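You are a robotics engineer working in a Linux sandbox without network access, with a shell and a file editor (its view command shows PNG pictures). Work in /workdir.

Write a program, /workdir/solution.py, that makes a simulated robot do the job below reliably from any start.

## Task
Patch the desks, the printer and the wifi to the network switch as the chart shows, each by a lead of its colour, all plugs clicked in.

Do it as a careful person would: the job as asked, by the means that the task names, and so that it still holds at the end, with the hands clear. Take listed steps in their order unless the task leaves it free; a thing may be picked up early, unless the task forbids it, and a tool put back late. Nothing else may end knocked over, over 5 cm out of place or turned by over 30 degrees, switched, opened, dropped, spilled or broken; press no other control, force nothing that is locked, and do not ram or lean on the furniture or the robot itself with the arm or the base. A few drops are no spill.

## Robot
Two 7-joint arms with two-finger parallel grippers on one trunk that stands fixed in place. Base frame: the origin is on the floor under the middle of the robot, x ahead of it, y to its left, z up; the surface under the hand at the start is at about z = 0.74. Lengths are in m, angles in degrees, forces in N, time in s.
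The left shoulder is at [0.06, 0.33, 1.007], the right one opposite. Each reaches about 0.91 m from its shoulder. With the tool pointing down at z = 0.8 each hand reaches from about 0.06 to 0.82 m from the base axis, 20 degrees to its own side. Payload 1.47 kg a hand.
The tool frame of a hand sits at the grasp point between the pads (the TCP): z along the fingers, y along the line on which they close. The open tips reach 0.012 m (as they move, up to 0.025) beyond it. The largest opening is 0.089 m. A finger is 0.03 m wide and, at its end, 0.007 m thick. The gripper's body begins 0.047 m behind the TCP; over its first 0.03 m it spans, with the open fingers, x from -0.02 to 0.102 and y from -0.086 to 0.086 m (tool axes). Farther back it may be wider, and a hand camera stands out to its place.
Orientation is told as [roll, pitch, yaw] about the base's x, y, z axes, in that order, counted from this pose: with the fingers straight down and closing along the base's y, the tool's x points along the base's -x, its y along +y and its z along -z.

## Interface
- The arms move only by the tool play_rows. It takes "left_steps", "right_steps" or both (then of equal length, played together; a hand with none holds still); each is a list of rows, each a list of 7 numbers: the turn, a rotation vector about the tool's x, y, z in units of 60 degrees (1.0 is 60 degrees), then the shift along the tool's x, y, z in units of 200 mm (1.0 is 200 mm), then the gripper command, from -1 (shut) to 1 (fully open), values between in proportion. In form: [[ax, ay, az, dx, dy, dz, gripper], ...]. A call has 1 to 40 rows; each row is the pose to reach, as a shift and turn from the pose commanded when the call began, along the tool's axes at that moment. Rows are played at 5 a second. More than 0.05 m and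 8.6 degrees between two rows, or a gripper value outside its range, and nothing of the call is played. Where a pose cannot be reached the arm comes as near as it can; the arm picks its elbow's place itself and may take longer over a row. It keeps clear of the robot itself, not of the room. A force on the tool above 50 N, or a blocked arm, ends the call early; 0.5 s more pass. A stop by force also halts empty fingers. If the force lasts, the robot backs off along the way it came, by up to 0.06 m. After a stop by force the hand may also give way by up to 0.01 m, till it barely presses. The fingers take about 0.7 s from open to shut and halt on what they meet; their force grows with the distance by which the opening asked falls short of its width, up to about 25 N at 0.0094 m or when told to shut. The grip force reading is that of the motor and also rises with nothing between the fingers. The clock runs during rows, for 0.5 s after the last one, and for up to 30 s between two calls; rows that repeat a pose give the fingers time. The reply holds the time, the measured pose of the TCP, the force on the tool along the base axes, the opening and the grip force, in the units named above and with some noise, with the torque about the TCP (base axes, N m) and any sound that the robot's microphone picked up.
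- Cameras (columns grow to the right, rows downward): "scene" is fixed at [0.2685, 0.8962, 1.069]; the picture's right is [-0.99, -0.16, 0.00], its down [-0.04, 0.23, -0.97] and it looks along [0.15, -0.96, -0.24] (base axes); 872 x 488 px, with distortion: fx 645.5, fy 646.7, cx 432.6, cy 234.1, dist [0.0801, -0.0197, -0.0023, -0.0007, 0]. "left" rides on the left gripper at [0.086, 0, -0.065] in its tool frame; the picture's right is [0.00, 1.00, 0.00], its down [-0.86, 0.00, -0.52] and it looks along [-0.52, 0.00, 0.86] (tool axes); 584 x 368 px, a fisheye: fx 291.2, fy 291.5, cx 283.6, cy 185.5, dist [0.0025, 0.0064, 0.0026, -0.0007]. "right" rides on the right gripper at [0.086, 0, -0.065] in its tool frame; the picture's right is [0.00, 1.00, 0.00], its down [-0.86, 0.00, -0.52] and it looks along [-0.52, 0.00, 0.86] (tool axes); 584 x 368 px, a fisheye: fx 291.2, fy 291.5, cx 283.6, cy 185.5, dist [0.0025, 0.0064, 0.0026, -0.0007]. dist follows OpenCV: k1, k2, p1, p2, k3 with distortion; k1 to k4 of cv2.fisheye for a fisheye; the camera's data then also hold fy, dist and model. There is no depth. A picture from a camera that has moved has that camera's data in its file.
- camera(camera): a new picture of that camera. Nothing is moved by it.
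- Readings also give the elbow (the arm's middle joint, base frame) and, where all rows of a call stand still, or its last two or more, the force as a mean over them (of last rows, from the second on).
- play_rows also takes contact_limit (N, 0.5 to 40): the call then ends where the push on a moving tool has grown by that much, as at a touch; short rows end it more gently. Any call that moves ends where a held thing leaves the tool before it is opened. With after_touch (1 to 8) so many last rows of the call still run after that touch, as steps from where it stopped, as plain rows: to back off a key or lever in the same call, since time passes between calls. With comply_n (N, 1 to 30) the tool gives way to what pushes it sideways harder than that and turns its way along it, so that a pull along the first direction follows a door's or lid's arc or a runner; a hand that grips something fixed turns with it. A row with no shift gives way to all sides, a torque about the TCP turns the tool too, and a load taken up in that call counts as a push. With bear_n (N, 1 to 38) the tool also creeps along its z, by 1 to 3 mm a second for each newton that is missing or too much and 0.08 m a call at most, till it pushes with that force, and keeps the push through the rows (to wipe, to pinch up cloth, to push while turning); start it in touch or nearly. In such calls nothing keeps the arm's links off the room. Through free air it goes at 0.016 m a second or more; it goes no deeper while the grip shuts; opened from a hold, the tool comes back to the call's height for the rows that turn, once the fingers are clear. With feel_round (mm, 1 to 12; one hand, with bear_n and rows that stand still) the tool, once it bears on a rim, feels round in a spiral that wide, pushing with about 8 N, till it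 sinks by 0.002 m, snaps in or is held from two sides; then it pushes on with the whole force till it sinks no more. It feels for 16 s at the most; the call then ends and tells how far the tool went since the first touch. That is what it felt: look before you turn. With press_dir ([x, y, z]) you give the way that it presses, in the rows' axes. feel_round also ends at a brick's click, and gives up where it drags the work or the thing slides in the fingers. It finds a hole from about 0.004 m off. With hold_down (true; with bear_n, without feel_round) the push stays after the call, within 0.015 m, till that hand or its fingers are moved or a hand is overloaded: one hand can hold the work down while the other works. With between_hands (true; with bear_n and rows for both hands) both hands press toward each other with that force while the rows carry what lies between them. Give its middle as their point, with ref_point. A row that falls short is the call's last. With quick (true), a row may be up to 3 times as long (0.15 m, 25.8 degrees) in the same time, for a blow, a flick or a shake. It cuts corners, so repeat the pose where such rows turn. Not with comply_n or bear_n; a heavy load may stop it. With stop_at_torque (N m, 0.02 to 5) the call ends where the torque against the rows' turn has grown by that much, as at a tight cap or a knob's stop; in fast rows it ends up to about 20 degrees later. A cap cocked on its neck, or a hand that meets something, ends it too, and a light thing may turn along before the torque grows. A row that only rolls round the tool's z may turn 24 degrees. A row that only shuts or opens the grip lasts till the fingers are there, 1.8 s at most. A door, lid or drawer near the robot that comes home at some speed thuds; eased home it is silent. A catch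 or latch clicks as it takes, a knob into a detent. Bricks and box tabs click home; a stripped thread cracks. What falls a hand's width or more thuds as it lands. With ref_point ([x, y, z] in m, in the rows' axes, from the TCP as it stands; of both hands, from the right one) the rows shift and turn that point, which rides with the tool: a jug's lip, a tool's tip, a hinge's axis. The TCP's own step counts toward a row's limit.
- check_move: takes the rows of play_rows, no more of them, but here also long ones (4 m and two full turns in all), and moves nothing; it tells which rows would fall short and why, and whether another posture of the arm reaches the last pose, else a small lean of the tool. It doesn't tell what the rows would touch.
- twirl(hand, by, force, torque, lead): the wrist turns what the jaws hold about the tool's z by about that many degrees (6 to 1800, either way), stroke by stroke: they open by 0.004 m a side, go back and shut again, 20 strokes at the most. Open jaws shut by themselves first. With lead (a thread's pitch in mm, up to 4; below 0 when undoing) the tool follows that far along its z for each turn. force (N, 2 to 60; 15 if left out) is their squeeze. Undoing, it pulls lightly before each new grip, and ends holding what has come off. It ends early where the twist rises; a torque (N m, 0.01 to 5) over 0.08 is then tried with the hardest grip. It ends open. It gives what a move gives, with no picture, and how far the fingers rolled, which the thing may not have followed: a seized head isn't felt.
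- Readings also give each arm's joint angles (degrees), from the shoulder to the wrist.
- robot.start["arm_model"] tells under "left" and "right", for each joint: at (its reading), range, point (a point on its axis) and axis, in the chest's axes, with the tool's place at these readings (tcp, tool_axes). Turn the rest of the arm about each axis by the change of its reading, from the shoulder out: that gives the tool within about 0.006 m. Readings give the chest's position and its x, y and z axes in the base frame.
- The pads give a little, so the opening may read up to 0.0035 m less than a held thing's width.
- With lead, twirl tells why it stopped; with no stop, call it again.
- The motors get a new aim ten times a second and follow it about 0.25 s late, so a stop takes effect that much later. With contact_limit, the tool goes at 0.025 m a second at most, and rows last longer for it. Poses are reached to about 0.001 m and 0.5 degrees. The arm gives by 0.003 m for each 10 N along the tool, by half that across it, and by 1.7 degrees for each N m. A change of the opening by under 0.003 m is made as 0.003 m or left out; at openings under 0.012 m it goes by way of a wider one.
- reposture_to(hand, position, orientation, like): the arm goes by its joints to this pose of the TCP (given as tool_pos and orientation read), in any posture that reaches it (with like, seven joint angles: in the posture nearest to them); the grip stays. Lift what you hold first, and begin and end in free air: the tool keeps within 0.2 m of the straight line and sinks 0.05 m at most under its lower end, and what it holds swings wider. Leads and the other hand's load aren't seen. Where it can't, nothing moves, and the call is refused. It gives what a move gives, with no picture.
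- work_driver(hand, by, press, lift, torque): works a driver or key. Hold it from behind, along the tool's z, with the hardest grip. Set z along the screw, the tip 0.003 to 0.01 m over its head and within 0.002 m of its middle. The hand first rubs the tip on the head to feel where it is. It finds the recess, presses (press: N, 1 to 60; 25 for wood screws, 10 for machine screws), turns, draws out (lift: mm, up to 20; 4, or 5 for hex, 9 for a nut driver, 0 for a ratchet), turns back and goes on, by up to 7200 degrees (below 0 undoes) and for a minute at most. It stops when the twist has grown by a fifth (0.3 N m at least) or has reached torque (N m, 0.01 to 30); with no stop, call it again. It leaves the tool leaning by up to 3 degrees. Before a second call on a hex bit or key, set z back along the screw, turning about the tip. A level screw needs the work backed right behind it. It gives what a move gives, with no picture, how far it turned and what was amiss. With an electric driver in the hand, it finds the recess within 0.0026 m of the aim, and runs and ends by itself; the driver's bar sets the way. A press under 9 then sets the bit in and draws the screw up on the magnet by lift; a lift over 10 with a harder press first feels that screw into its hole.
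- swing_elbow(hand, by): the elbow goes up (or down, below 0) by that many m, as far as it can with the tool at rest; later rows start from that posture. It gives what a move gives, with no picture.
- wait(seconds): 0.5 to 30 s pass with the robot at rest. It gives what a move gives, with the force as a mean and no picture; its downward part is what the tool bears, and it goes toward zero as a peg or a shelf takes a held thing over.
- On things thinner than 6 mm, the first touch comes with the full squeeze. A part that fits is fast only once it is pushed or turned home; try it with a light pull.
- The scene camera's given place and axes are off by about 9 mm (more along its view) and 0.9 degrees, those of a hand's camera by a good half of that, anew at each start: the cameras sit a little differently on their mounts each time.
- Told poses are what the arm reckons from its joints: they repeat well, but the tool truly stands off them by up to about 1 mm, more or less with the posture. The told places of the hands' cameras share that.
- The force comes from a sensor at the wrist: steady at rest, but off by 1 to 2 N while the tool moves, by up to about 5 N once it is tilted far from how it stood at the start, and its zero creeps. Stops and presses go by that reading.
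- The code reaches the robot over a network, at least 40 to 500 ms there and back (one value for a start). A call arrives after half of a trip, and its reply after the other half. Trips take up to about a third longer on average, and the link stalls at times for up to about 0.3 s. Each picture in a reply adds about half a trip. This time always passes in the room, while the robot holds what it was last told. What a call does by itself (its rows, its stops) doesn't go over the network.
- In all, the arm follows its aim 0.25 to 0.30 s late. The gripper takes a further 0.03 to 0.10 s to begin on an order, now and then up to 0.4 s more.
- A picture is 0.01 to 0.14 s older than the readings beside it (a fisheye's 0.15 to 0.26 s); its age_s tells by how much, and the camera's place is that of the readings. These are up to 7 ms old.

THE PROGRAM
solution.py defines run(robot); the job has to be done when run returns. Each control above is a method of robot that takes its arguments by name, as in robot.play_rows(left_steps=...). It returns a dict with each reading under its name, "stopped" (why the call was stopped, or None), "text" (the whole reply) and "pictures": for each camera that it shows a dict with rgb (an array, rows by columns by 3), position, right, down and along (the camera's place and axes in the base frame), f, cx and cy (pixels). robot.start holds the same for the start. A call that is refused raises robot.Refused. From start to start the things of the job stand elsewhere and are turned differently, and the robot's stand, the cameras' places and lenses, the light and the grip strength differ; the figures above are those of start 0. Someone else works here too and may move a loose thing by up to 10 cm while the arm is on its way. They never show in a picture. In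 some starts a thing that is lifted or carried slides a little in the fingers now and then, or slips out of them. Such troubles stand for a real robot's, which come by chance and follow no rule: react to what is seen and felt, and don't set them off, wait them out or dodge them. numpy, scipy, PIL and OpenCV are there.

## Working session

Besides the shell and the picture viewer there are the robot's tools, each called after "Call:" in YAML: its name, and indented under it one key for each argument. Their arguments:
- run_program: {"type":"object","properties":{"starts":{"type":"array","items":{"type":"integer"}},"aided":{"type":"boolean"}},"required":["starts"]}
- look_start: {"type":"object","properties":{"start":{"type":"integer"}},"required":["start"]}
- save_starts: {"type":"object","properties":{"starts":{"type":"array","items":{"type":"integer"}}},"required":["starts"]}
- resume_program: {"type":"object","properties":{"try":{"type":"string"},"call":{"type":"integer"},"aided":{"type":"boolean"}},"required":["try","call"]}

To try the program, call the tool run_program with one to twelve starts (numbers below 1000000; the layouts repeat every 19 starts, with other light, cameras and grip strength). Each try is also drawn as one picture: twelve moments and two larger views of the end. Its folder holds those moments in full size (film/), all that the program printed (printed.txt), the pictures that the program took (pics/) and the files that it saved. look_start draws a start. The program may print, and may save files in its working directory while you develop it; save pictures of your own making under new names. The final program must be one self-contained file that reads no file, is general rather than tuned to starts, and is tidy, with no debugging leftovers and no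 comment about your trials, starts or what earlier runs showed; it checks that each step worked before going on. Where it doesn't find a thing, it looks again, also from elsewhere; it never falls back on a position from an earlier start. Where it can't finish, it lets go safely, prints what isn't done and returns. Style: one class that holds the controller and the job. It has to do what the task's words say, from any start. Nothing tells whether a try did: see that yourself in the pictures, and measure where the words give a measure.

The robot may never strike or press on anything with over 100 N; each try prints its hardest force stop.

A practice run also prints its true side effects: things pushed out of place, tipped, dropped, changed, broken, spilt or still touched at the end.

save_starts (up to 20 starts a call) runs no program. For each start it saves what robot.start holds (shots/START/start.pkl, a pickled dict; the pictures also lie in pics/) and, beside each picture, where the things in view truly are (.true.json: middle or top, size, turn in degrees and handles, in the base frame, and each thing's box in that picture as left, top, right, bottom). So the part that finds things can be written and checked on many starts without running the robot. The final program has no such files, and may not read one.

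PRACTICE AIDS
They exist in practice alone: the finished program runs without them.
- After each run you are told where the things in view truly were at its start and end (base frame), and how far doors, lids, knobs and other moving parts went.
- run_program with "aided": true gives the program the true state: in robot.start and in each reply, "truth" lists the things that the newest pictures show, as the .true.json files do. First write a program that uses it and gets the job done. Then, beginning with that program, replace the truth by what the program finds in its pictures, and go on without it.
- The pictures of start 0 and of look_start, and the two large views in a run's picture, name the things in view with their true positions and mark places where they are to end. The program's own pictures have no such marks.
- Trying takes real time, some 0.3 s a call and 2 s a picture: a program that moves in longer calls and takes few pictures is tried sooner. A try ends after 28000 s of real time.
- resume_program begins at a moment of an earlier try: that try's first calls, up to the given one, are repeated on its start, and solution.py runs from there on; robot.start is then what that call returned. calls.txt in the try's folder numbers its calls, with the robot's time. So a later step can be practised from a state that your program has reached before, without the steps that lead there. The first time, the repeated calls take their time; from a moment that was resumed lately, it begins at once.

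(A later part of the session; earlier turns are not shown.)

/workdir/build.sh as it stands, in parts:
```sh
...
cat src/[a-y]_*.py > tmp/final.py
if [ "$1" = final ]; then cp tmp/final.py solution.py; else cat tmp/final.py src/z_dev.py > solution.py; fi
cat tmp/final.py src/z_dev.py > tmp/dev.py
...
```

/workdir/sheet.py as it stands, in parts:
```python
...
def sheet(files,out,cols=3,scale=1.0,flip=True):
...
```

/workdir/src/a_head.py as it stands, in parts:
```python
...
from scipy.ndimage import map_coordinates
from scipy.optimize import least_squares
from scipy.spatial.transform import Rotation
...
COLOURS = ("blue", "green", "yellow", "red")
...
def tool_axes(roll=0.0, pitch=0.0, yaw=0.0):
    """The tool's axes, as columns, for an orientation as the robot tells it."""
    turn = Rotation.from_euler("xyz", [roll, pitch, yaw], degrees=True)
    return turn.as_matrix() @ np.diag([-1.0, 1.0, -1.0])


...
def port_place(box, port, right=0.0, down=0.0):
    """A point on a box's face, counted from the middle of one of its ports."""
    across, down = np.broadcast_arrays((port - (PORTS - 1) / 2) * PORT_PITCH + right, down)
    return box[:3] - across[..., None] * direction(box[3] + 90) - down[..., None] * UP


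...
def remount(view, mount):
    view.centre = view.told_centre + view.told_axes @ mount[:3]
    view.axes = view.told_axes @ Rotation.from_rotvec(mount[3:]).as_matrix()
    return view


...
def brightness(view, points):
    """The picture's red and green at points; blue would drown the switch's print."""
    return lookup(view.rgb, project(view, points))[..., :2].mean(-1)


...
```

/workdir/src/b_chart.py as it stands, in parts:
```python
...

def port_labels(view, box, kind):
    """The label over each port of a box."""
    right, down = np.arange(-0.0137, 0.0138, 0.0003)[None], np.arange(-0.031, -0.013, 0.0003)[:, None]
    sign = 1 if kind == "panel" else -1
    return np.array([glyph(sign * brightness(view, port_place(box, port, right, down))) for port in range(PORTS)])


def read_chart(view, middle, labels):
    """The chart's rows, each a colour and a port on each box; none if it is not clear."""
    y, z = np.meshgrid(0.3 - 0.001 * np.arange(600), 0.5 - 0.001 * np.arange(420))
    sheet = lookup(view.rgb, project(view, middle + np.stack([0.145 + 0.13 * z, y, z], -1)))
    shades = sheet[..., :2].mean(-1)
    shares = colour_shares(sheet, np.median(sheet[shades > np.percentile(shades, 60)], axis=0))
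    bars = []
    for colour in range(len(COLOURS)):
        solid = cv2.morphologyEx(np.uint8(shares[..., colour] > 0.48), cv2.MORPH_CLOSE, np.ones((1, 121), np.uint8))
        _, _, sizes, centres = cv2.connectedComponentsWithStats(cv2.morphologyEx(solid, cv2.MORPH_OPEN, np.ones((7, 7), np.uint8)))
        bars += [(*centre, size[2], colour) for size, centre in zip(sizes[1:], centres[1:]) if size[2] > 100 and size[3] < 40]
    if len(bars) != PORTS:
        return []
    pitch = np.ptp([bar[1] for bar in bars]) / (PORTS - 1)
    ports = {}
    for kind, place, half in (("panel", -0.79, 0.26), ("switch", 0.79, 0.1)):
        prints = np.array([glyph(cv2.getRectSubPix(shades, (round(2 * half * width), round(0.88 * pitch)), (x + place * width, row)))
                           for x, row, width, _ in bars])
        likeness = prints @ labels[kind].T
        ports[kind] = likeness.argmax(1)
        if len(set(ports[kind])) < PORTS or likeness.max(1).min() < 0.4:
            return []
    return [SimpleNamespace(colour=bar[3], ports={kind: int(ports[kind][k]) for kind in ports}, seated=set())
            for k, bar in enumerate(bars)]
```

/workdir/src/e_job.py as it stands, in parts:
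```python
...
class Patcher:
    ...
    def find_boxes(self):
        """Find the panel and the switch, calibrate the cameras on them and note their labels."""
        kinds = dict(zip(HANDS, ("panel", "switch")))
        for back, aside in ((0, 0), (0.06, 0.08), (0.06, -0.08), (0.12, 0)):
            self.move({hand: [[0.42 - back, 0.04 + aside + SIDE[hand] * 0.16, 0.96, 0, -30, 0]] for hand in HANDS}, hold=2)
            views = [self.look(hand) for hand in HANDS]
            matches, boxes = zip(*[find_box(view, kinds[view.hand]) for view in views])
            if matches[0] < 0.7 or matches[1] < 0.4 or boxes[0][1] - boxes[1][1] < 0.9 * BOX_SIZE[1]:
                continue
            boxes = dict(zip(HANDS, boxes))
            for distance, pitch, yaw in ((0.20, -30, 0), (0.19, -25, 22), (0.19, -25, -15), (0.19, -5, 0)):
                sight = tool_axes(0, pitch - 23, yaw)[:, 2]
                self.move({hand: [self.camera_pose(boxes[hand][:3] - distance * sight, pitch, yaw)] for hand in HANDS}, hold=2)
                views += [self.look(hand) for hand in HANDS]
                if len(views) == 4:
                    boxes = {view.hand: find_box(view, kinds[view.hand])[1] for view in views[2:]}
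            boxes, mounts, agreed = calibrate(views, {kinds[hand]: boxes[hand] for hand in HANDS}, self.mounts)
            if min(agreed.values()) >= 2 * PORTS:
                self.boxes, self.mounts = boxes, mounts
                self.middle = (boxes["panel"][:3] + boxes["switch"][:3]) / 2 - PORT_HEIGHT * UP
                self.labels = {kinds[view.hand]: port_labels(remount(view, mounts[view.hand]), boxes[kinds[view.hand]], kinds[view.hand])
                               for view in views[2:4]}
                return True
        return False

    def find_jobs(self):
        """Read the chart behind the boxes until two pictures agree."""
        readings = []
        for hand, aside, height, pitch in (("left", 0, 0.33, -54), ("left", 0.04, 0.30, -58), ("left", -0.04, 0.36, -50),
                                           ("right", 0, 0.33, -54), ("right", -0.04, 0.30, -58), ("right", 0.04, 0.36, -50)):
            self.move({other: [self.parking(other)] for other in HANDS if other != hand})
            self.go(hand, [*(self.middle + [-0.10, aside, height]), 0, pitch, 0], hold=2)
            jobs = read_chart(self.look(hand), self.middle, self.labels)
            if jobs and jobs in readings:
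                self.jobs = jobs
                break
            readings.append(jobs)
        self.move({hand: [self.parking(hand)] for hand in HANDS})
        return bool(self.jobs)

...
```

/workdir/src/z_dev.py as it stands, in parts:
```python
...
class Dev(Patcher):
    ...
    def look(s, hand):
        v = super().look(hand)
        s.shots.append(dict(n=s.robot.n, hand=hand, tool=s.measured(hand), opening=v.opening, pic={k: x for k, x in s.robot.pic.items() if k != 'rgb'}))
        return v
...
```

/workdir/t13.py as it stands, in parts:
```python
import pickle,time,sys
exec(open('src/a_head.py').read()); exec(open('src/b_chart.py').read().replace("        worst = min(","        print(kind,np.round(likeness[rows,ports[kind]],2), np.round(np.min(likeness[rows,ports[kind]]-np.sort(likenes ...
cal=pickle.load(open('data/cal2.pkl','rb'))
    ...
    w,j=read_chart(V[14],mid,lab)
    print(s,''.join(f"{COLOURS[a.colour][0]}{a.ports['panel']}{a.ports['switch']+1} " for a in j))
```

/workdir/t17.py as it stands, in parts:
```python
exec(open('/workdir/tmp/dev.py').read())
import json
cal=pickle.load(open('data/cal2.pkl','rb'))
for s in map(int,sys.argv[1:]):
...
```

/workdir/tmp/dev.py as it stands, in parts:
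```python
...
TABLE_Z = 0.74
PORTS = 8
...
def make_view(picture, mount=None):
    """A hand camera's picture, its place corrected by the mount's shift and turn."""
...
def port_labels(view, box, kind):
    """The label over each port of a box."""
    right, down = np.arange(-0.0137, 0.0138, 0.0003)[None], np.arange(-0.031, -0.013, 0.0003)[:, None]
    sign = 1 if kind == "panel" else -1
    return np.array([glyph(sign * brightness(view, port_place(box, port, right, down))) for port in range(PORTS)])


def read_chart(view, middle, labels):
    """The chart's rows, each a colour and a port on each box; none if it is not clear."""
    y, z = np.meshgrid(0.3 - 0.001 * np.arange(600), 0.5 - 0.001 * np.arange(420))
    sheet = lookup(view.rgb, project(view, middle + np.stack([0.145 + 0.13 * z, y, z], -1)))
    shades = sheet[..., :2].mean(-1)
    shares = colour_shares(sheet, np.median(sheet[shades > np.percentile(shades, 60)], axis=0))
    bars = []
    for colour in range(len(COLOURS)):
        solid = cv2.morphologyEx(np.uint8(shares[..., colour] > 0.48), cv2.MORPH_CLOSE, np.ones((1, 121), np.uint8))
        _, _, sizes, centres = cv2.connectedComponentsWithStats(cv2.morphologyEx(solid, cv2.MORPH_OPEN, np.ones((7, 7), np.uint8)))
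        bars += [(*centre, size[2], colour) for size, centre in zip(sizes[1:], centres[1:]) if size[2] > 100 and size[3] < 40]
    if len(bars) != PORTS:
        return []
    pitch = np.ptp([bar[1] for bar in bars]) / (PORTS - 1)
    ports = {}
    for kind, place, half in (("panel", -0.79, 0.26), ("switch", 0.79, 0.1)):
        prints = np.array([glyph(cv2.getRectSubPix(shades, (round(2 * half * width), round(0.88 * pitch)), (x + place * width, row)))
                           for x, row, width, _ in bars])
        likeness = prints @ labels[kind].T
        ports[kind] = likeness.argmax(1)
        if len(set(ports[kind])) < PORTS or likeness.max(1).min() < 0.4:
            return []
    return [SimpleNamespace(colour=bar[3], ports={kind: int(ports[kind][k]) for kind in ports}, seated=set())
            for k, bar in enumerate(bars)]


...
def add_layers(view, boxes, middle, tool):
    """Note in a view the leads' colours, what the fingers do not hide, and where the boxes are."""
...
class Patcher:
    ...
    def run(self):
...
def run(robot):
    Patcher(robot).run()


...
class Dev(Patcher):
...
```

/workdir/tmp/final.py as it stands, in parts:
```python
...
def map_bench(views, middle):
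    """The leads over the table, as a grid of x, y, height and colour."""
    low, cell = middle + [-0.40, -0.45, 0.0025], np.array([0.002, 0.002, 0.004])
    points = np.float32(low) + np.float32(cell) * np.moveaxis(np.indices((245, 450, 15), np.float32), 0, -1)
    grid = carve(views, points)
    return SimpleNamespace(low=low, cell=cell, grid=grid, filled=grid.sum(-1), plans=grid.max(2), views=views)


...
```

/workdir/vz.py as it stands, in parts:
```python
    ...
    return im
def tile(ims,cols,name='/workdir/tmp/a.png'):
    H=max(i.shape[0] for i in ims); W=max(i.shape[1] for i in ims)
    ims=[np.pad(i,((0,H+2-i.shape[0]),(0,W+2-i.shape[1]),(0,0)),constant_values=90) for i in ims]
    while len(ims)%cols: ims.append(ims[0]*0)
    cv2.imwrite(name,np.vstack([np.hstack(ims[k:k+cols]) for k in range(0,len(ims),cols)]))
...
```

Call:
run_program:
  starts: [0,3,8,11]

```text
start 0: the program ran to its end; ended at 45 s after 35 calls; force stops 0; side effects: none; picture: runs/010_start0/film.png
truly, at the start (base frame, m): blue patch lead middle [0.292, 0.064, 0.743]; blue plug middle [0.411, 0.107, 0.746], turned -79.0 degrees; blue plug middle [0.419, 0.068, 0.746], turned -79.0 degrees; blue patch lead middle [0.31, -0.146, 0.743]; blue plug middle [0.432, -0.162, 0.746], turned -107.0 degrees; blue plug middle [0.434, -0.178, 0.746], turned -100.0 degrees; blue patch lead middle [0.338, 0.355, 0.743]; blue plug middle [0.463, 0.361, 0.746], turned -94.0 degrees; blue plug middle [0.463, 0.343, 0.746], turned -88.0 degrees; green patch lead middle [0.34, 0.0, 0.748]; green plug middle [0.457, -0.039, 0.747], turned 77.0 degrees; green plug middle [0.435, -0.078, 0.746], turned 45.0 degrees; green patch lead middle [0.399, 0.152, 0.743]; green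 plug middle [0.524, 0.135, 0.746], turned -104.0 degrees; green plug middle [0.514, 0.096, 0.746], turned -104.0 degrees; green patch lead middle [0.463, -0.289, 0.743]
truly, at the end (base frame, m): blue patch lead middle [0.292, 0.064, 0.743]; blue plug middle [0.411, 0.107, 0.746], turned -79.0 degrees; blue plug middle [0.419, 0.068, 0.746], turned -79.0 degrees; blue patch lead middle [0.31, -0.146, 0.743]; blue plug middle [0.432, -0.162, 0.746], turned -107.0 degrees; blue plug middle [0.434, -0.178, 0.746], turned -100.0 degrees; blue patch lead middle [0.338, 0.355, 0.743]; blue plug middle [0.463, 0.361, 0.746], turned -94.0 degrees; blue plug middle [0.463, 0.343, 0.746], turned -88.0 degrees; green patch lead middle [0.34, 0.0, 0.748]; green plug middle [0.457, -0.039, 0.747], turned 77.0 degrees; green plug middle [0.435, -0.078, 0.746], turned 45.0 degrees; green patch lead middle [0.399, 0.152, 0.743]; green plug middle [0.524, 0.135, 0.746], turned -104.0 degrees; green plug middle [0.514, 0.096, 0.746], turned -104.0 degrees; green patch lead middle [0.463, -0.289, 0.743]
END steps=-1 seated=0 t=44.8 real=46 cpu=2

start 3: the program ran to its end; ended at 242 s after 173 calls; force stops 0; side effects: none; picture: runs/010_start3/film.png
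truly, at the start (base frame, m): blue patch lead middle [0.462, 0.081, 0.743]; blue plug middle [0.585, 0.116, 0.746], turned -83.0 degrees; blue plug middle [0.589, 0.077, 0.746], turned -80.0 degrees; blue patch lead middle [0.463, -0.17, 0.743]; blue plug middle [0.587, -0.141, 0.746], turned -86.0 degrees; blue plug middle [0.59, -0.181, 0.746], turned -86.0 degrees; blue patch lead middle [0.387, 0.311, 0.743]; blue plug middle [0.493, 0.382, 0.746], turned -65.0 degrees; blue plug middle [0.51, 0.345, 0.746], turned -65.0 degrees; green patch lead middle [0.442, -0.04, 0.744]; green plug middle [0.562, -0.061, 0.746], turned -110.0 degrees; green plug middle [0.56, -0.098, 0.746], turned -110.0 degrees; green patch lead middle [0.459, 0.185, 0.743]; green plug middle [0.586, 0.195, 0.746], turned -95.0 degrees; green plug middle [0.582, 0.155, 0.746], turned -93.0 degrees; green patch lead middle [0.528, -0.219, 0.743]
truly, at the end (base frame, m): blue patch lead middle [0.38, 0.12, 0.743]; blue plug middle [0.502, 0.149, 0.746], turned -82.0 degrees; blue plug middle [0.505, 0.133, 0.746], turned -78.0 degrees; blue patch lead middle [0.463, -0.17, 0.743]; blue plug middle [0.587, -0.141, 0.746], turned -86.0 degrees; blue plug middle [0.59, -0.181, 0.746], turned -86.0 degrees; blue patch lead middle [0.387, 0.311, 0.743]; blue plug middle [0.493, 0.382, 0.746], turned -65.0 degrees; blue plug middle [0.51, 0.345, 0.746], turned -65.0 degrees; green patch lead middle [0.49, 0.087, 0.76]; green plug middle [0.638, 0.143, 0.78], turned -90.0 degrees; green plug middle [0.539, -0.06, 0.746], turned -147.0 degrees; green patch lead middle [0.527, 0.105, 0.763]; green plug middle [0.637, 0.198, 0.78], turned -87.0 degrees; green plug middle [0.638, -0.014, 0.78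], turned -92.0 degrees; green patch lead middle [0.528, -0.219, 0.743]
END steps=4 seated=3 t=241.3 real=461 cpu=29

start 8: the program ran to its end; ended at 242 s after 166 calls; force stops 0; side effects: none; picture: runs/010_start8/film.png
truly, at the start (base frame, m): blue patch lead middle [0.291, 0.147, 0.743]; blue plug middle [0.415, 0.181, 0.746], turned -83.0 degrees; blue plug middle [0.416, 0.126, 0.746], turned -90.0 degrees; blue patch lead middle [0.449, -0.272, 0.743]; blue plug middle [0.553, -0.199, 0.746], turned -64.0 degrees; blue plug middle [0.57, -0.235, 0.746], turned -64.0 degrees; blue patch lead middle [0.377, 0.349, 0.743]; blue plug middle [0.486, 0.414, 0.746], turned -68.0 degrees; blue plug middle [0.501, 0.377, 0.746], turned -68.0 degrees; green patch lead middle [0.311, 0.017, 0.747]; green plug middle [0.435, -0.017, 0.747], turned -114.0 degrees; green plug middle [0.414, -0.056, 0.747], turned -116.0 degrees; green patch lead middle [0.365, 0.128, 0.744]; green plug middle [0.488, 0.161, 0.746], turned -81.0 degrees; green plug middle [0.491, 0.122, 0.746], turned -85.0 degrees; green patch lead middle [0.307, -0.151, 0.743]
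truly, at the end (base frame, m): blue patch lead middle [0.377, 0.256, 0.755]; blue plug middle [0.538, 0.277, 0.78], turned -90.0 degrees; blue plug middle [0.423, 0.131, 0.747], turned -118.0 degrees; blue patch lead middle [0.449, -0.272, 0.743]; blue plug middle [0.553, -0.199, 0.746], turned -64.0 degrees; blue plug middle [0.57, -0.235, 0.746], turned -64.0 degrees; blue patch lead middle [0.377, 0.349, 0.743]; blue plug middle [0.486, 0.414, 0.746], turned -68.0 degrees; blue plug middle [0.501, 0.377, 0.746], turned -68.0 degrees; green patch lead middle [0.451, 0.062, 0.761]; green plug middle [0.538, 0.221, 0.78], turned -90.0 degrees; green plug middle [0.538, -0.104, 0.78], turned -91.0 degrees; green patch lead middle [0.373, 0.153, 0.744]; green plug middle [0.503, 0.161, 0.746], turned -99.0 degrees; green plug middle [0.491, 0.114, 0.746], turned -89.0 degrees; green patch lead middle [0.307, -0.151, 0.743]
END steps=4 seated=3 t=241.5 real=462 cpu=25

start 11: the program ran to its end; ended at 250 s after 175 calls; force stops 0; side effects: none; picture: runs/010_start11/film.png
truly, at the start (base frame, m): blue patch lead middle [0.292, 0.146, 0.743]; blue plug middle [0.414, 0.113, 0.746], turned -114.0 degrees; blue plug middle [0.397, 0.076, 0.746], turned -114.0 degrees; blue patch lead middle [0.427, -0.24, 0.745]; blue plug middle [0.552, -0.242, 0.746], turned -101.0 degrees; blue plug middle [0.544, -0.281, 0.746], turned -101.0 degrees; blue patch lead middle [0.458, 0.434, 0.743]; blue plug middle [0.578, 0.395, 0.746], turned -117.0 degrees; blue plug middle [0.561, 0.36, 0.746], turned -117.0 degrees; green patch lead middle [0.303, -0.081, 0.743]; green plug middle [0.43, -0.062, 0.746], turned -88.0 degrees; green plug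 middle [0.428, -0.102, 0.746], turned -92.0 degrees; green patch lead middle [0.316, 0.211, 0.743]; green plug middle [0.443, 0.198, 0.746], turned -105.0 degrees; green plug middle [0.432, 0.159, 0.746], turned -105.0 degrees; green patch lead middle [0.356, -0.175, 0.743]
truly, at the end (base frame, m): blue patch lead middle [0.45, 0.064, 0.768]; blue plug middle [0.538, 0.227, 0.78], turned -89.0 degrees; blue plug middle [0.538, -0.098, 0.78], turned -91.0 degrees; blue patch lead middle [0.427, -0.24, 0.745]; blue plug middle [0.552, -0.242, 0.746], turned -101.0 degrees; blue plug middle [0.544, -0.281, 0.746], turned -101.0 degrees; blue patch lead middle [0.458, 0.434, 0.743]; blue plug middle [0.578, 0.395, 0.746], turned -117.0 degrees; blue plug middle [0.561, 0.36, 0.746], turned -117.0 degrees; green patch lead middle [0.425, 0.036, 0.764]; green plug middle [0.538, 0.143, 0.78], turned -90.0 degrees; green plug middle [0.538, -0.071, 0.78], turned -90.0 degrees; green patch lead middle [0.316, 0.211, 0.743]; green plug middle [0.443, 0.198, 0.746], turned -105.0 degrees; green plug middle [0.432, 0.159, 0.746], turned -105.0 degrees; green patch lead middle [0.356, -0.175, 0.743]
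END steps=4 seated=4 t=249.3 real=475 cpu=25
```

```bash
cd /workdir; cat runs/010_start0/out.txt | cut -c1-200 | tail -12; grep -v '^      #' runs/010_start3/out.txt | cut -c1-260; sed -n '/step 0/,/step 1/p' runs/010_start3/out.txt | grep '#' | cut -c1-220
```

```text
      #20 t=23.0 l n=4 cl=None p=[0.4476, 0.0902, 1.0395] o=[0.0, -58.2, -0.3] F=[0.2, -0.4, 0.0] w=0.0137
      #22 t=24.6 r n=2 cl=None p=[0.2999, -0.3997, 1.0505] o=[-0.3, -0.2, 0.2] F=[0.2, 0.4, 0.6] w=0.0137
      #23 t=26.4 l n=5 cl=None p=[0.4483, 0.0101, 1.1002] o=[-0.3, -50.1, 0.2] F=[0.4, -0.1, -0.2] w=0.0137
      #25 t=29.8 l n=11 cl=None p=[0.2991, 0.3986, 1.05] o=[-0.2, -0.3, 0.3] F=[0.5, -0.1, 0.0] w=0.0137
      #26 t=33.1 r n=13 cl=None p=[0.4498, 0.0496, 1.0718] o=[0.3, -54.0, -0.6] F=[0.4, -0.1, 0.3] w=0.0137
      #28 t=34.8 l n=2 cl=None p=[0.2998, 0.4008, 1.0504] o=[0.4, 0.3, -0.2] F=[0.4, 0.0, -0.1] w=0.0137
      #29 t=36.4 r n=4 cl=None p=[0.4482, 0.0094, 1.0393] o=[-0.2, -58.2, 0.2] F=[0.1, 0.4, 0.4] w=0.0137
      #31 t=38.0 l n=2 cl=None p=[0.3001, 0.3999, 1.0503] o=[-0.1, 0.2, -0.2] F=[0.2, -0.4, -0.3] w=0.0137
      #32 t=39.8 r n=5 cl=None p=[0.4476, 0.0903, 1.1] o=[-0.1, -49.8, 0.1] F=[0.2, 0.3, 0.4] w=0.0137
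  < find_jobs False
Not done: the chart could not be read.
END steps=-1 seated=0 t=44.8 real=46 cpu=2
  < find_boxes True
  < find_jobs True
== step 0 call 31 t=35.5 real=40 cpu=2 seated=0
  seated fill []
  pairs blue True 03*:3 14*:5 25*:8 23:48 02:49 35:50 [0.81, 0.78, 0.77, 0.77, 0.75, 0.74]
  pairs green True 34*:14 01*:21 13:54 14:54 24:55 23:62 [0.76, 0.71, 0.7, 0.7, 0.67, 0.48]
  pairs yellow True 01*:3 [0.83, 0.82]
  pairs red True 01*:6 [0.76, 0.73]
  > advance B {colour=1 pose=[0.5823 0.1955 0.7477 -16.6 0.9 -7.3] score=0.7591 blocked=False} {colour=1 ports={'panel': 3, 'switch': 1} seated=set()} panel
  > pick B {colour=1 pose=[0.5823 0.1955 0.7477 -16.6 0.9 -7.3] score=0.7591 blocked=False} {hand=left flip=0 pose=[0.5739 0.1966 0.7682 0.0 0.0 -7.3] opening=0.0280 back=0.0085 depth=0.0040 direct=True cost=-0.0908}
  > take left [0.5740 0.1957 0.7665 0.0 0.0 -6.8]
  < take 0.0144
  < pick {ahead=0.0080 below=0.0202 pitch=0.0000 upright=True}
  > push_home left [0.6129 0.1994 0.8002 0.0 -0.0 0.0] [1.0000 0.0004 0.0000 0.0 0.0 0.0]
  < push_home True
  < insert True
  < advance None
== step 1 call 63 t=81.4 real=114 cpu=10 seated=1
  seated fill [0.99]
  pairs green True 35*:7 24*:13 01*:17 45:51 34:53 25:57 [9.0, 0.74, 0.71, 0.71, 0.68, 0.52]
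  > advance B {colour=1 pose=[0.6215 0.1463 0.7488 -31.3 -2.6 -1.5] score=0.7434} {colour=1 ports={'panel': 3, 'switch': 1} seated={'panel'}} switch
  > pick B {colour=1 pose=[0.6215 0.1463 0.7488 -31.3 -2.6 -1.5] score=0.7434} {hand=left flip=0 pose=[0.6130 0.1465 0.7718 0.0 0.0 -1.5] opening=0.0280 back=0.0085 depth=0.0015 direct=True cost=0.6271}
  > take left [0.6114 0.1466 0.7704 0.0 0.0 0.4]
  < take 0.0144
  < pick {ahead=0.0081 below=0.0229 pitch=0.0000 upright=True}
  > push_home left [0.6130 -0.0138 0.8029 0.0 -0.0 0.1] [1.0000 0.0017 0.0000 0.0 0.0 0.0]
  < push_home True
  < insert True
  < advance None
== step 2 call 97 t=129.8 real=204 cpu=13 seated=2
  seated fill [1.0, 0.98]
  pairs blue True 02*:3 14*:4 35*:11 25:49 05:50 23:52 [0.81, 0.78, 0.78, 0.77, 0.76, 0.74]
  pairs green True 12*:14 02:55 01:61 03*:141 23:178 13:182 [0.73, 0.71, 0.68, 0.48]
  pairs yellow True 01*:3 [0.84, 0.82]
  pairs red True 01*:8 [0.63, 0.61]
  > advance B {colour=0 pose=[0.5846 0.0770 0.7489 -33.8 -2.2 9.5] score=0.7670 blocked=True} {colour=0 ports={'panel': 1, 'switch': 0} seated=set()} switch
  < plan_pull {hand=left pose=[0.5452 0.0704 0.7645 0.0 0.0 9.5] opening=0.0140 cost=0.9958 end=[0.4073 0.1517 0.7645 0.0 0.0 9.5]}
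  > take left [0.5452 0.0704 0.7645 0.0 0.0 9.5]
  < take 0.0046
  < advance None
== step 3 call 125 t=174.5 real=300 cpu=21 seated=2
  seated fill [0.97, 0.99]
  pairs blue True 02*:3 13*:4 45*:10 05:39 25:39 04:41 [0.82, 0.78, 0.78, 0.76, 0.67, 0.49]
  pairs green True 03*:8 12*:14 23:53 02:54 13:59 01:61 [0.74, 0.67, 0.66, 0.51]
  pairs yellow True 01*:3 [0.83, 0.82]
  pairs red True 01*:7 [0.67, 0.62]
  > advance B {colour=1 pose=[0.5590 -0.0581 0.7481 10.3 -4.6 -20.4] score=0.6736 blocked=False} {colour=1 ports={'panel': 5, 'switch': 3} seated=set()} panel
  > pick B {colour=1 pose=[0.5590 -0.0581 0.7481 10.3 -4.6 -20.4] score=0.6736 blocked=False} {hand=left flip=0 pose=[0.5510 -0.0551 0.7686 0.0 0.0 -20.4] opening=0.0280 back=0.0085 depth=0.0040 direct=True cost=0.2141}
  > take left [0.5502 -0.0556 0.7665 0.0 0.0 -21.6]
  < take 0.0148
  < pick {ahead=0.0079 below=0.0202 pitch=0.0000 upright=True}
  > push_home left [0.6130 0.1434 0.8002 0.0 -0.0 0.0] [1.0000 0.0004 0.0000 0.0 0.0 0.0]
  < push_home True
  < insert True
  < advance None
== step 4 call 158 t=229.6 real=442 cpu=28 seated=3
Traceback (most recent call last):
  File "solution.py", line 1150, in run
    p.run()
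    ~~~~~^^
  File "solution.py", line 1055, in run
    self.patch()
    ~~~~~~~~~~^^
  File "solution.py", line 1040, in patch
    bench = self.survey(fruitless)
  File "solution.py", line 1117, in survey
    if s.step >= int(open('/workdir/limit.txt').read()): raise KeyError('limit')
                                                         ^^^^^^^^^^^^^^^^^^^^^^^
KeyError: 'limit'
END steps=4 seated=3 t=241.3 real=461 cpu=29
      #49 t=58.3 l n=1 cl=None p=[0.5735, 0.1955, 0.8299] o=[0.0, 0.1, -7.1] F=[0.0, 0.1, 0.1] w=0.0277
      #50 t=62.1 l n=16 cl=3 p=[0.5745, 0.1961, 0.7658] o=[0.3, -0.2, -6.6] F=[0.2, 0.2, 0.2] w=0.0277
      #51 t=63.4 l n=1 cl=None p=[0.5745, 0.1958, 0.7662] o=[-0.1, -0.5, -6.6] F=[-0.2, 0.0, 0.0] w=0.0144
      #52 t=68.0 l n=5 cl=4 p=[0.5746, 0.1965, 0.8656] o=[0.0, -0.1, -6.6] F=[0.0, 0.1, -0.4] w=0.0144
      #53 t=69.3 l n=1 cl=4 p=[0.5894, 0.1998, 0.8549] o=[0.0, -0.1, 0.0] F=[-0.1, 0.2, -0.1] w=0.0144
      #54 t=71.4 l n=2 cl=4 p=[0.6036, 0.1989, 0.8199] o=[-0.1, -0.1, 0.0] F=[-0.1, 0.0, 0.0] w=0.0144
      #55 t=73.2 l n=5 cl=3 p=[0.6041, 0.1991, 0.8002] o=[0.0, 0.0, 0.0] F=[0.2, 0.0, 0.2] w=0.0144
      #56 t=74.2 l n=2 cl=None p=[0.6069, 0.1998, 0.8003] o=[0.0, 0.0, 0.0] F=[-0.3, 0.1, 0.0] w=0.0144
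      #57 t=75.7 l n=4 cl=None p=[0.6203, 0.1986, 0.8006] o=[0.0, 0.1, -0.1] F=[-4.5, 0.8, 1.7] w=0.0144
      #58 t=76.5 l n=1 cl=None p=[0.6218, 0.1988, 0.8005] o=[0.1, 0.3, -0.1] F=[-9.0, 1.7, 3.4] w=0.0144
      #59 t=77.3 l n=1 cl=None p=[0.6233, 0.1989, 0.8009] o=[0.1, 0.6, -0.2] F=[-10.0, 0.9, 1.8] w=0.0144
      #60 t=78.1 l n=1 cl=None p=[0.6263, 0.1987, 0.8008] o=[0.1, 0.5, -0.1] F=[-9.0, 1.1, 1.2] w=0.0144 heard: snap
      #61 t=79.0 l n=1 cl=None p=[0.6265, 0.1987, 0.8009] o=[0.1, 0.7, -0.1] F=[-3.8, 1.2, -0.2] w=0.0144
      #62 t=80.0 l n=1 cl=None p=[0.627, 0.1986, 0.8013] o=[0.1, 0.7, -0.1] F=[0.0, 0.1, -0.2] w=0.0205
      #63 t=81.4 l n=4 cl=None p=[0.627, 0.199, 0.9004] o=[0.1, 0.7, 0.0] F=[0.2, 0.3, 0.1] w=0.0205
```

```bash
cd /workdir; cat > mp.py <<'E'
import sys,cv2,numpy as np,glob
# mp.py cols scale run:step,step ... -> tmp/a.png
cols=int(sys.argv[1]); sc=float(sys.argv[2]); ims=[]
for a in sys.argv[3:]:
    r,st=a.split(':'); r=r.replace('_','_start') if 'start' not in r else r
    fs=sorted(glob.glob(f'/workdir/runs/{r}/map*.png'))
    for k in st.split(','):
        if '-' in k[1:]: a_,b_=k.split('-'); sel=fs[int(a_):int(b_)+1]
        else: sel=[fs[int(k)]]
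        ims+=[cv2.resize(cv2.imread(f),None,fx=sc,fy=sc,interpolation=cv2.INTER_AREA) for f in sel]
ims=[np.pad(i,((0,2),(0,2),(0,0)),constant_values=90) for i in ims]
while len(ims)%cols: ims.append(ims[0]*0)
cv2.imwrite('/workdir/tmp/a.png',np.vstack([np.hstack(ims[k:k+cols]) for k in range(0,len(ims),cols)]))
E
python3 mp.py 2 1 010_3:0,2 010_8:0,3 010_11:0,3
```

```text
(no output)
```

View /workdir/tmp/a.png

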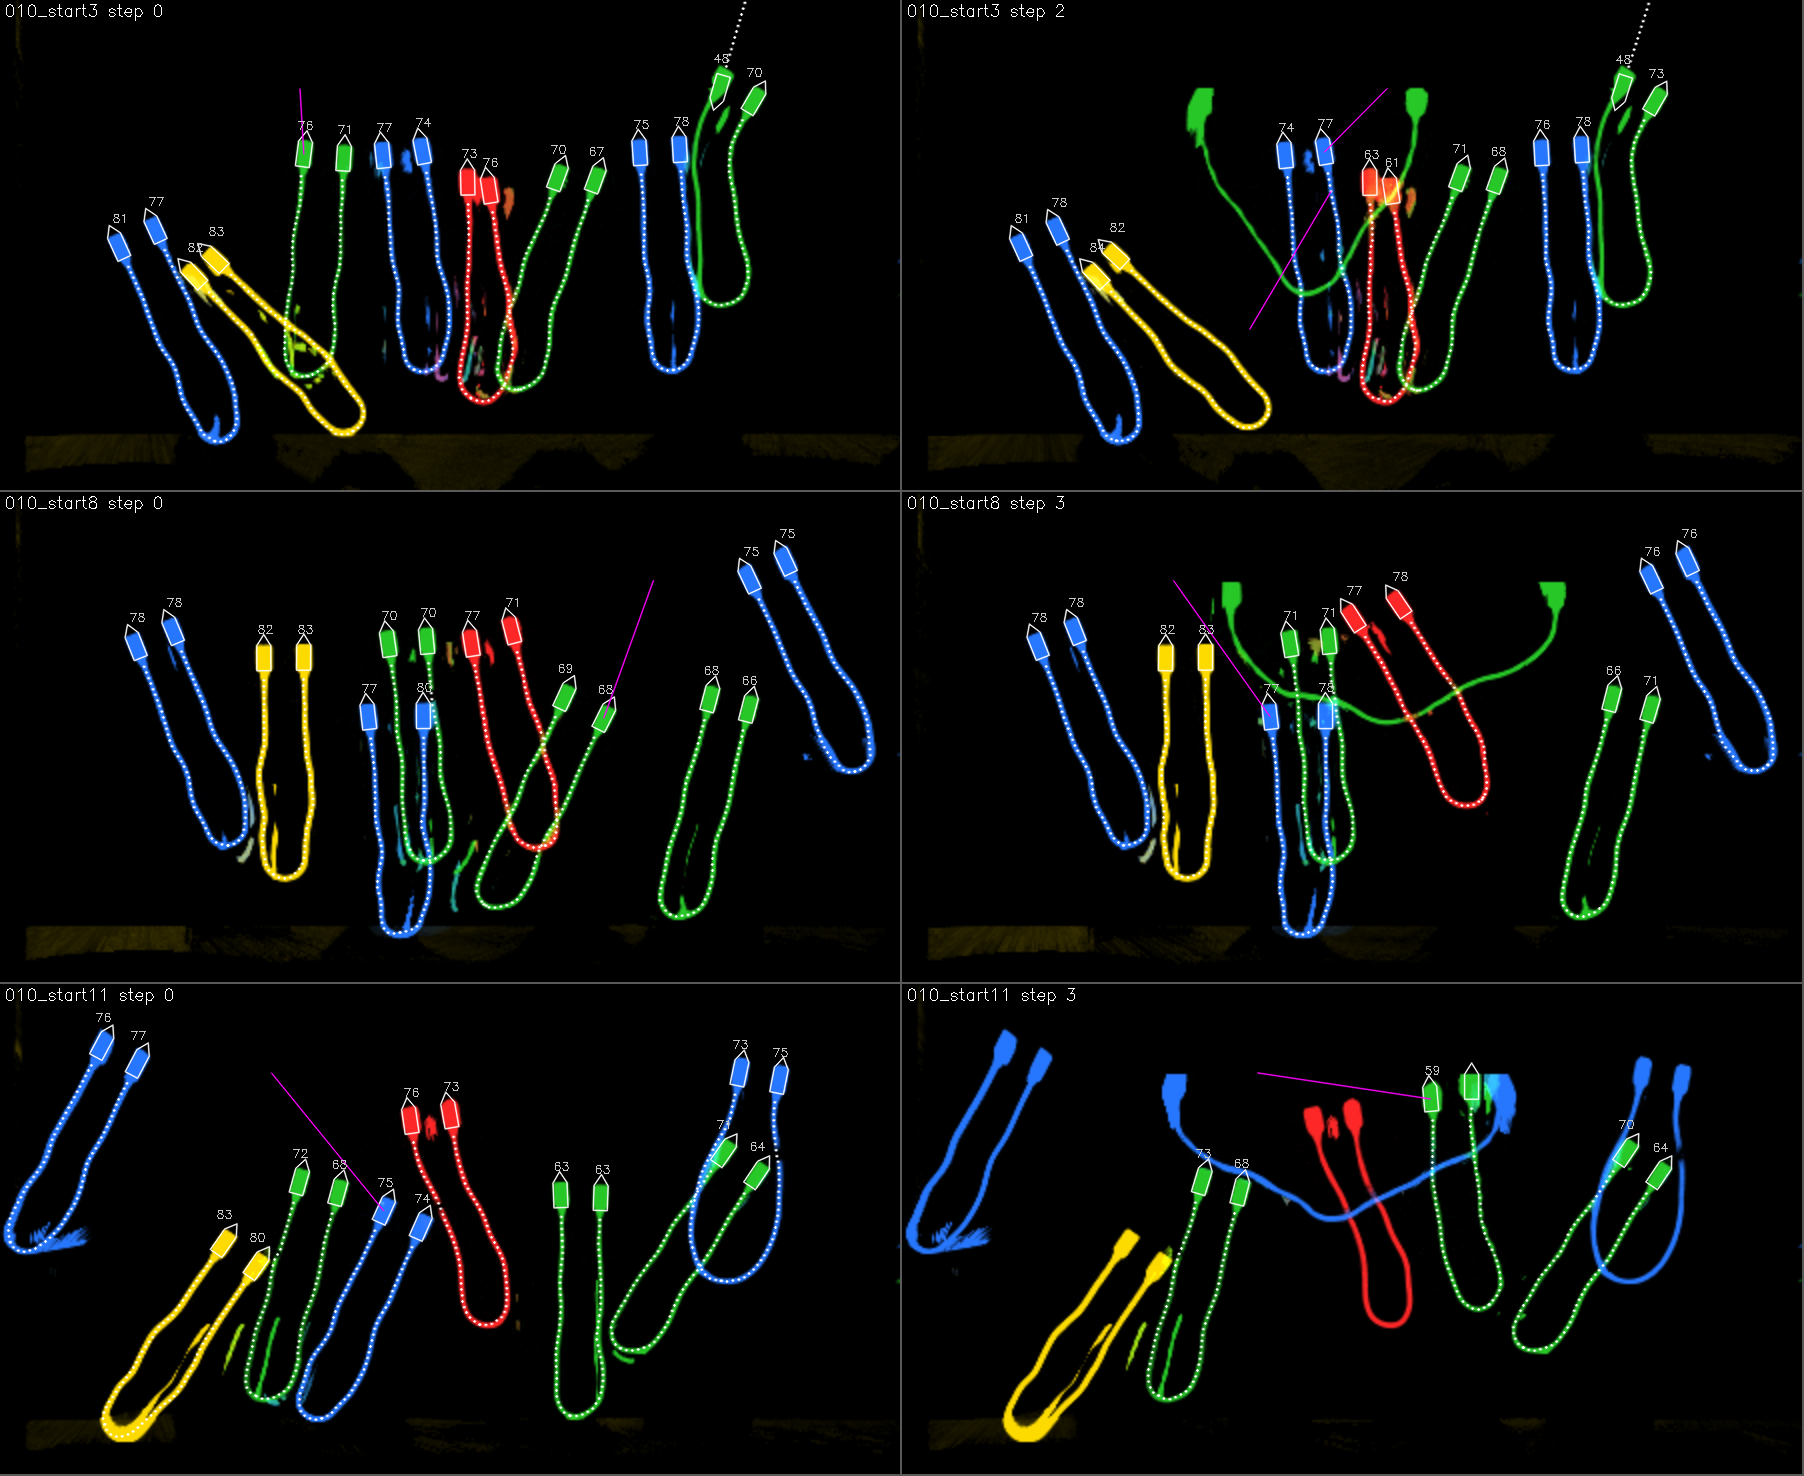

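```bash
cd /workdir; cat > rp.py <<'E'
import subprocess; subprocess.run('cat /workdir/src/[a-z]_*.py > /workdir/tmp/dev.py',shell=True)
exec(open('/workdir/tmp/dev.py').read())
import json,glob
def tile(ims,cols,name='/workdir/tmp/a.png'):
    H=max(i.shape[0] for i in ims); W=max(i.shape[1] for i in ims)
    ims=[np.pad(i,((0,H+2-i.shape[0]),(0,W+2-i.shape[1]),(0,0)),constant_values=90) for i in ims]
    while len(ims)%cols: ims.append(ims[0]*0)
    cv2.imwrite(name,np.vstack([np.hstack(ims[k:k+cols]) for k in range(0,len(ims),cols)]))
def rdir(r): return '/workdir/runs/'+(r if 'start' in r else r.replace('_','_start'))
def pic(r,n,hand=None):
    f=glob.glob(f'{rdir(r)}/pics/{n:03d}_{hand or "*"}.png')[0]
    d=json.load(open(f[:-3]+'json')); d['rgb']=cv2.imread(f)[:,:,::-1]; return d
def load(r,step):
    D=pickle.load(open(f'{rdir(r)}/step{step:02d}.pkl','rb')); st=D['state']
    p=Dev.__new__(Dev); vars(p).update(st); p.plugs=[]; p.marks=[]; V=[]
    for e in D['shots']:
        v=make_view({**e['pic'],'rgb':pic(r,e['n']-st.get('n0',0),e['hand'])['rgb']},p.mounts[e['hand']]); v.hand=e['hand']; v.opening=e['opening']; v.n=e['n']
        V.append(add_layers(v,p.boxes,p.middle,e['tool']))
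    return p,V
E
cat > t18.py <<'E'
from rp import *
cal=pickle.load(open('data/cal2.pkl','rb')); b,m=cal[0]; mid=np.array([b['panel'][0],(b['panel'][1]+b['switch'][1])/2,TABLE_Z])
print(sorted(os.listdir(rdir('010_0')+'/pics'))[6::2])
lab={k:port_labels(make_view(pic('010_0',n),m[h]),b[k],k) for n,k,h in((5,'panel','left'),(6,'switch','right'))}
src=open('src/b_chart.py').read().replace("        ports[kind] = likeness.argmax(1)","        ports[kind] = likeness.argmax(1); print(kind,ports[kind],likeness.max(1).round(2),(likeness.max(1)-np.sort(likeness,1)[:,-2]).round(2))").replace("    if len(bars) != PORTS:","    print(len(bars)); ims.append(np.uint8(sheet[:,:,::-1]))\n    if len(bars) != PORTS:")
exec(src); ims=[]
for n,h in ((19,'left'),(21+0,'left'),(24,'left'),(27,'right'),(30,'right'),(33,'right')):
    try: print(len(read_chart(make_view(pic('010_0',n),m[h]),mid,lab)))
    except IndexError: print('no',n)
tile(ims,3)
E
python3 t18.py
```

```text
['002_left.json', '003_right.json', '005_left.json', '006_right.json', '009_left.json', '010_right.json', '012_left.json', '014_right.json', '016_left.json', '017_right.json', '021_left.json', '025_left.json', '028_left.json', '032_right.json', '036_right.json', '039_right.json']
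no 19
8
panel [0 1 2 3 4 5 6 7] [0.97 0.96 0.94 0.92 0.95 0.92 0.75 0.88] [0.37 0.16 0.07 0.02 0.08 0.11 0.4  0.5 ]
switch [2 0 5 1 6 3 7 5] [0.95 0.97 0.78 0.97 0.91 0.92 0.95 0.94] [0.31 0.52 0.02 0.37 0.48 0.67 0.17 0.15]
0
no 24
no 27
no 30
no 33
```

```bash
cd /workdir; python3 - <<'E'
s=open('rp.py').read()
a=s.index("def pic("); b=s.index("def load")
s=s[:a]+'''def pics(r,hand): return sorted(glob.glob(f'{rdir(r)}/pics/*_{hand}.png'))
def rdpic(f):
    d=json.load(open(f[:-3]+'json')); d['rgb']=cv2.imread(f)[:,:,::-1]; return d
def rgb_of(r,e):
    if 'png' in e: return cv2.imdecode(e['png'],1)
    for f in pics(r,e['hand']):
        if np.allclose(json.load(open(f[:-3]+'json'))['position'],e['pic']['position'],atol=6e-5) and abs(json.load(open(f[:-3]+'json'))['age_s']-e['pic']['age_s'])<1e-3: return rdpic(f)['rgb']
'''+s[b:].replace("pic(r,e['n']-st.get('n0',0),e['hand'])['rgb']","rgb_of(r,e)")
open('rp.py','w').write(s)
s=open('src/z_dev.py').read()
s=s.replace("opening=v.opening, pic=","opening=v.opening, png=cv2.imencode('.png', np.uint8(v.rgb))[1], pic=")
open('src/z_dev.py','w').write(s)
E
cat > t18.py <<'E'
from rp import *
cal=pickle.load(open('data/cal2.pkl','rb')); b,m=cal[0]; mid=np.array([b['panel'][0],(b['panel'][1]+b['switch'][1])/2,TABLE_Z])
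g0=glyph; P=[]
def glyph(p): P.append(cv2.resize(cv2.normalize(np.float32(p),None,0,255,cv2.NORM_MINMAX),(110,70))); return g0(p)
for i in (2,3,4,5): lab={k:port_labels(make_view(rdpic(pics('010_0',h)[i]),m[h]),b[k],k) for k,h in(('panel','left'),('switch','right'))}
read_chart(make_view(rdpic(pics('010_0','left')[6]),m['left']),mid,lab)
tile([np.uint8(np.dstack([p]*3)) for p in P],16)
E
python3 t18.py
```

```text
Traceback (most recent call last):
  File "/workdir/t18.py", line 7, in <module>
    tile([np.uint8(np.dstack([p]*3)) for p in P],16)
    ~~~~^^^^^^^^^^^^^^^^^^^^^^^^^^^^^^^^^^^^^^^^^^^^
  File "/workdir/rp.py", line 5, in tile
    H=max(i.shape[0] for i in ims); W=max(i.shape[1] for i in ims)
ValueError: max() iterable argument is empty
```

View /workdir/tmp/a.png

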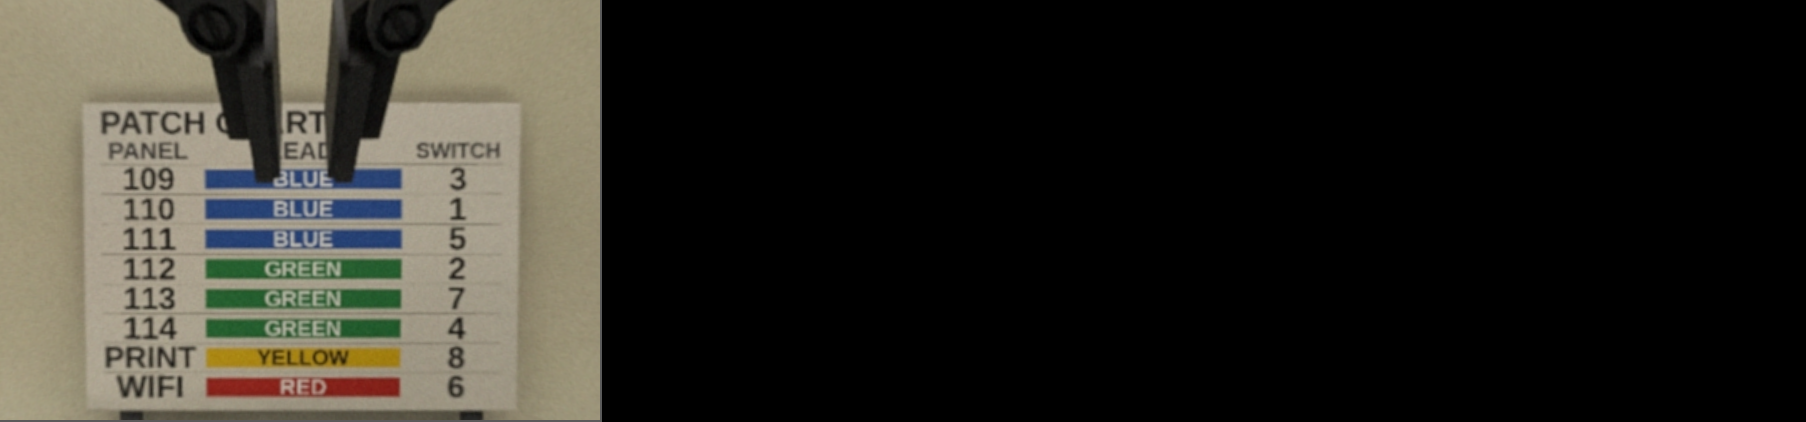

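```bash
cd /workdir; sed -i "s/^from rp import \*/exec(open('\/workdir\/rp.py').read())/" t18.py; python3 t18.py
```

```text
(no output)
```

View /workdir/tmp/a.png

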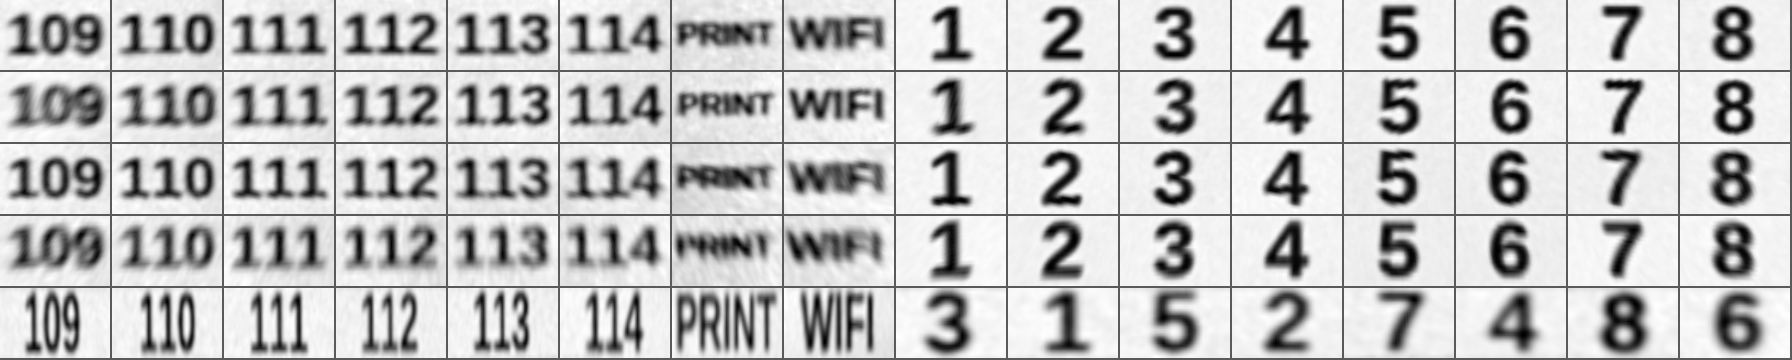

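```bash
cd /workdir; python3 - <<'E'
s=open('src/b_chart.py').read()
a=s.index("def port_labels"); b=s.index("def read_chart")
s=s[:a]+'''def port_labels(views, box, kind):
    """The label over each port of a box, as most of the views show it."""
    right, down = np.arange(-0.0137, 0.0138, 0.0003)[None], np.arange(-0.031, -0.013, 0.0003)[:, None]
    sign = 1 if kind == "panel" else -1
    labels = np.median([[glyph(sign * brightness(view, port_place(box, port, right, down))) for port in range(PORTS)]
                        for view in views], axis=0)
    return labels / np.linalg.norm(labels, axis=1, keepdims=True)


'''+s[b:]
s=s.replace('''        ports[kind] = likeness.argmax(1)
        if len(set(ports[kind])) < PORTS or likeness.max(1).min() < 0.4:
''','''        rows, ports[kind] = linear_sum_assignment(-likeness)
        if np.any(likeness[rows, ports[kind]] < np.maximum(likeness.max(1) - 0.05, 0.4)):
''')
open('src/b_chart.py','w').write(s)
s=open('src/a_head.py').read().replace("import least_squares","import least_squares, linear_sum_assignment"); open('src/a_head.py','w').write(s)
s=open('src/e_job.py').read()
a=s.index("                self.labels = {kinds"); b=s.index("                return True\n        return False")
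s=s[:a]+'''                for hand, kind in kinds.items():
                    close = [remount(view, mounts[hand]) for view in views[2:] if view.hand == hand]
                    self.labels[kind] = port_labels(close, boxes[kind], kind)
'''+s[b:]
s=s.replace("tool_axes(0, pitch - 23, yaw)","tool_axes(0, pitch - 20, yaw)").replace('''(("left", 0, 0.33, -54), ("left", 0.04, 0.30, -58), ("left", -0.04, 0.36, -50),
                                           ("right", 0, 0.33, -54), ("right", -0.04, 0.30, -58), ("right", 0.04, 0.36, -50))''','''(("left", 0, 0.35, -54), ("left", 0.03, 0.34, -58), ("left", -0.03, 0.37, -50),
                                           ("right", 0, 0.35, -54), ("right", -0.03, 0.34, -58), ("right", 0.03, 0.37, -50))''')
open('src/e_job.py','w').write(s)
E
cat > t18.py <<'E'
exec(open('/workdir/rp.py').read())
cal=pickle.load(open('data/cal2.pkl','rb'))
exec(open('src/b_chart.py').read().replace("        if np.any(likeness[rows","        Lk=likeness[:,ports[kind]]; d=np.diag(Lk); sw=d[:,None]+d-Lk-Lk.T+np.eye(8); print(kind[0],d.min().round(2),sw.min().round(2),end=' ')\n        if np.any(likeness[rows"))
for r in ('010_0','010_3','010_8','010_11'):
    b,m=cal[int(r[4:])]; mid=np.array([b['panel'][0],(b['panel'][1]+b['switch'][1])/2,TABLE_Z])
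    lab={k:port_labels([make_view(rdpic(f),m[h]) for f in pics(r,h)[1:5]],b[k],k) for k,h in(('panel','left'),('switch','right'))}
    for f in pics(r,'left')[5:7]: print(''.join(f"{COLOURS[a.colour][0]}{a.ports['panel']}{a.ports['switch']+1} " for a in read_chart(make_view(rdpic(f),m['left']),mid,lab)))
E
python3 t18.py
cat > t19.py <<'E'
exec(open('/workdir/rp.py').read())
ims=[]
for a in sys.argv[1:]:
    r,st=a.split(':'); p,V=load(r,int(st)); t=time.time(); B=map_bench(V,p.middle); print(time.time()-t)
    F=B.filled; z=np.arange(F.shape[2]); top=np.where(F>0.4,z+1,0).max(2)
    im=cv2.applyColorMap(np.uint8(top*255/F.shape[2]),cv2.COLORMAP_JET)*(top>0)[...,None]
    ims.append(cv2.resize(np.uint8(im[::-1,::-1]),None,fx=2,fy=2,interpolation=0))
tile(ims,2)
E
python3 t19.py 010_3:2 010_8:3 010_11:3 010_3:4
```

```text
p 0.76 0.16 s 0.82 0.17 b03 b11 b25 g32 g47 g54 y68 r76 

p 0.78 0.19 s 0.95 0.26 b03 b11 b25 g32 g47 g54 y68 r76 

p 0.63 0.17 s 0.95 0.29 b03 b11 b25 g32 g47 g54 y68 r76 

p 0.73 0.2 s 0.89 0.23 b03 b11 b25 g32 g47 g54 y68 r76 
0.854325532913208
0.7713687419891357
0.8064336776733398
0.7467837333679199
```

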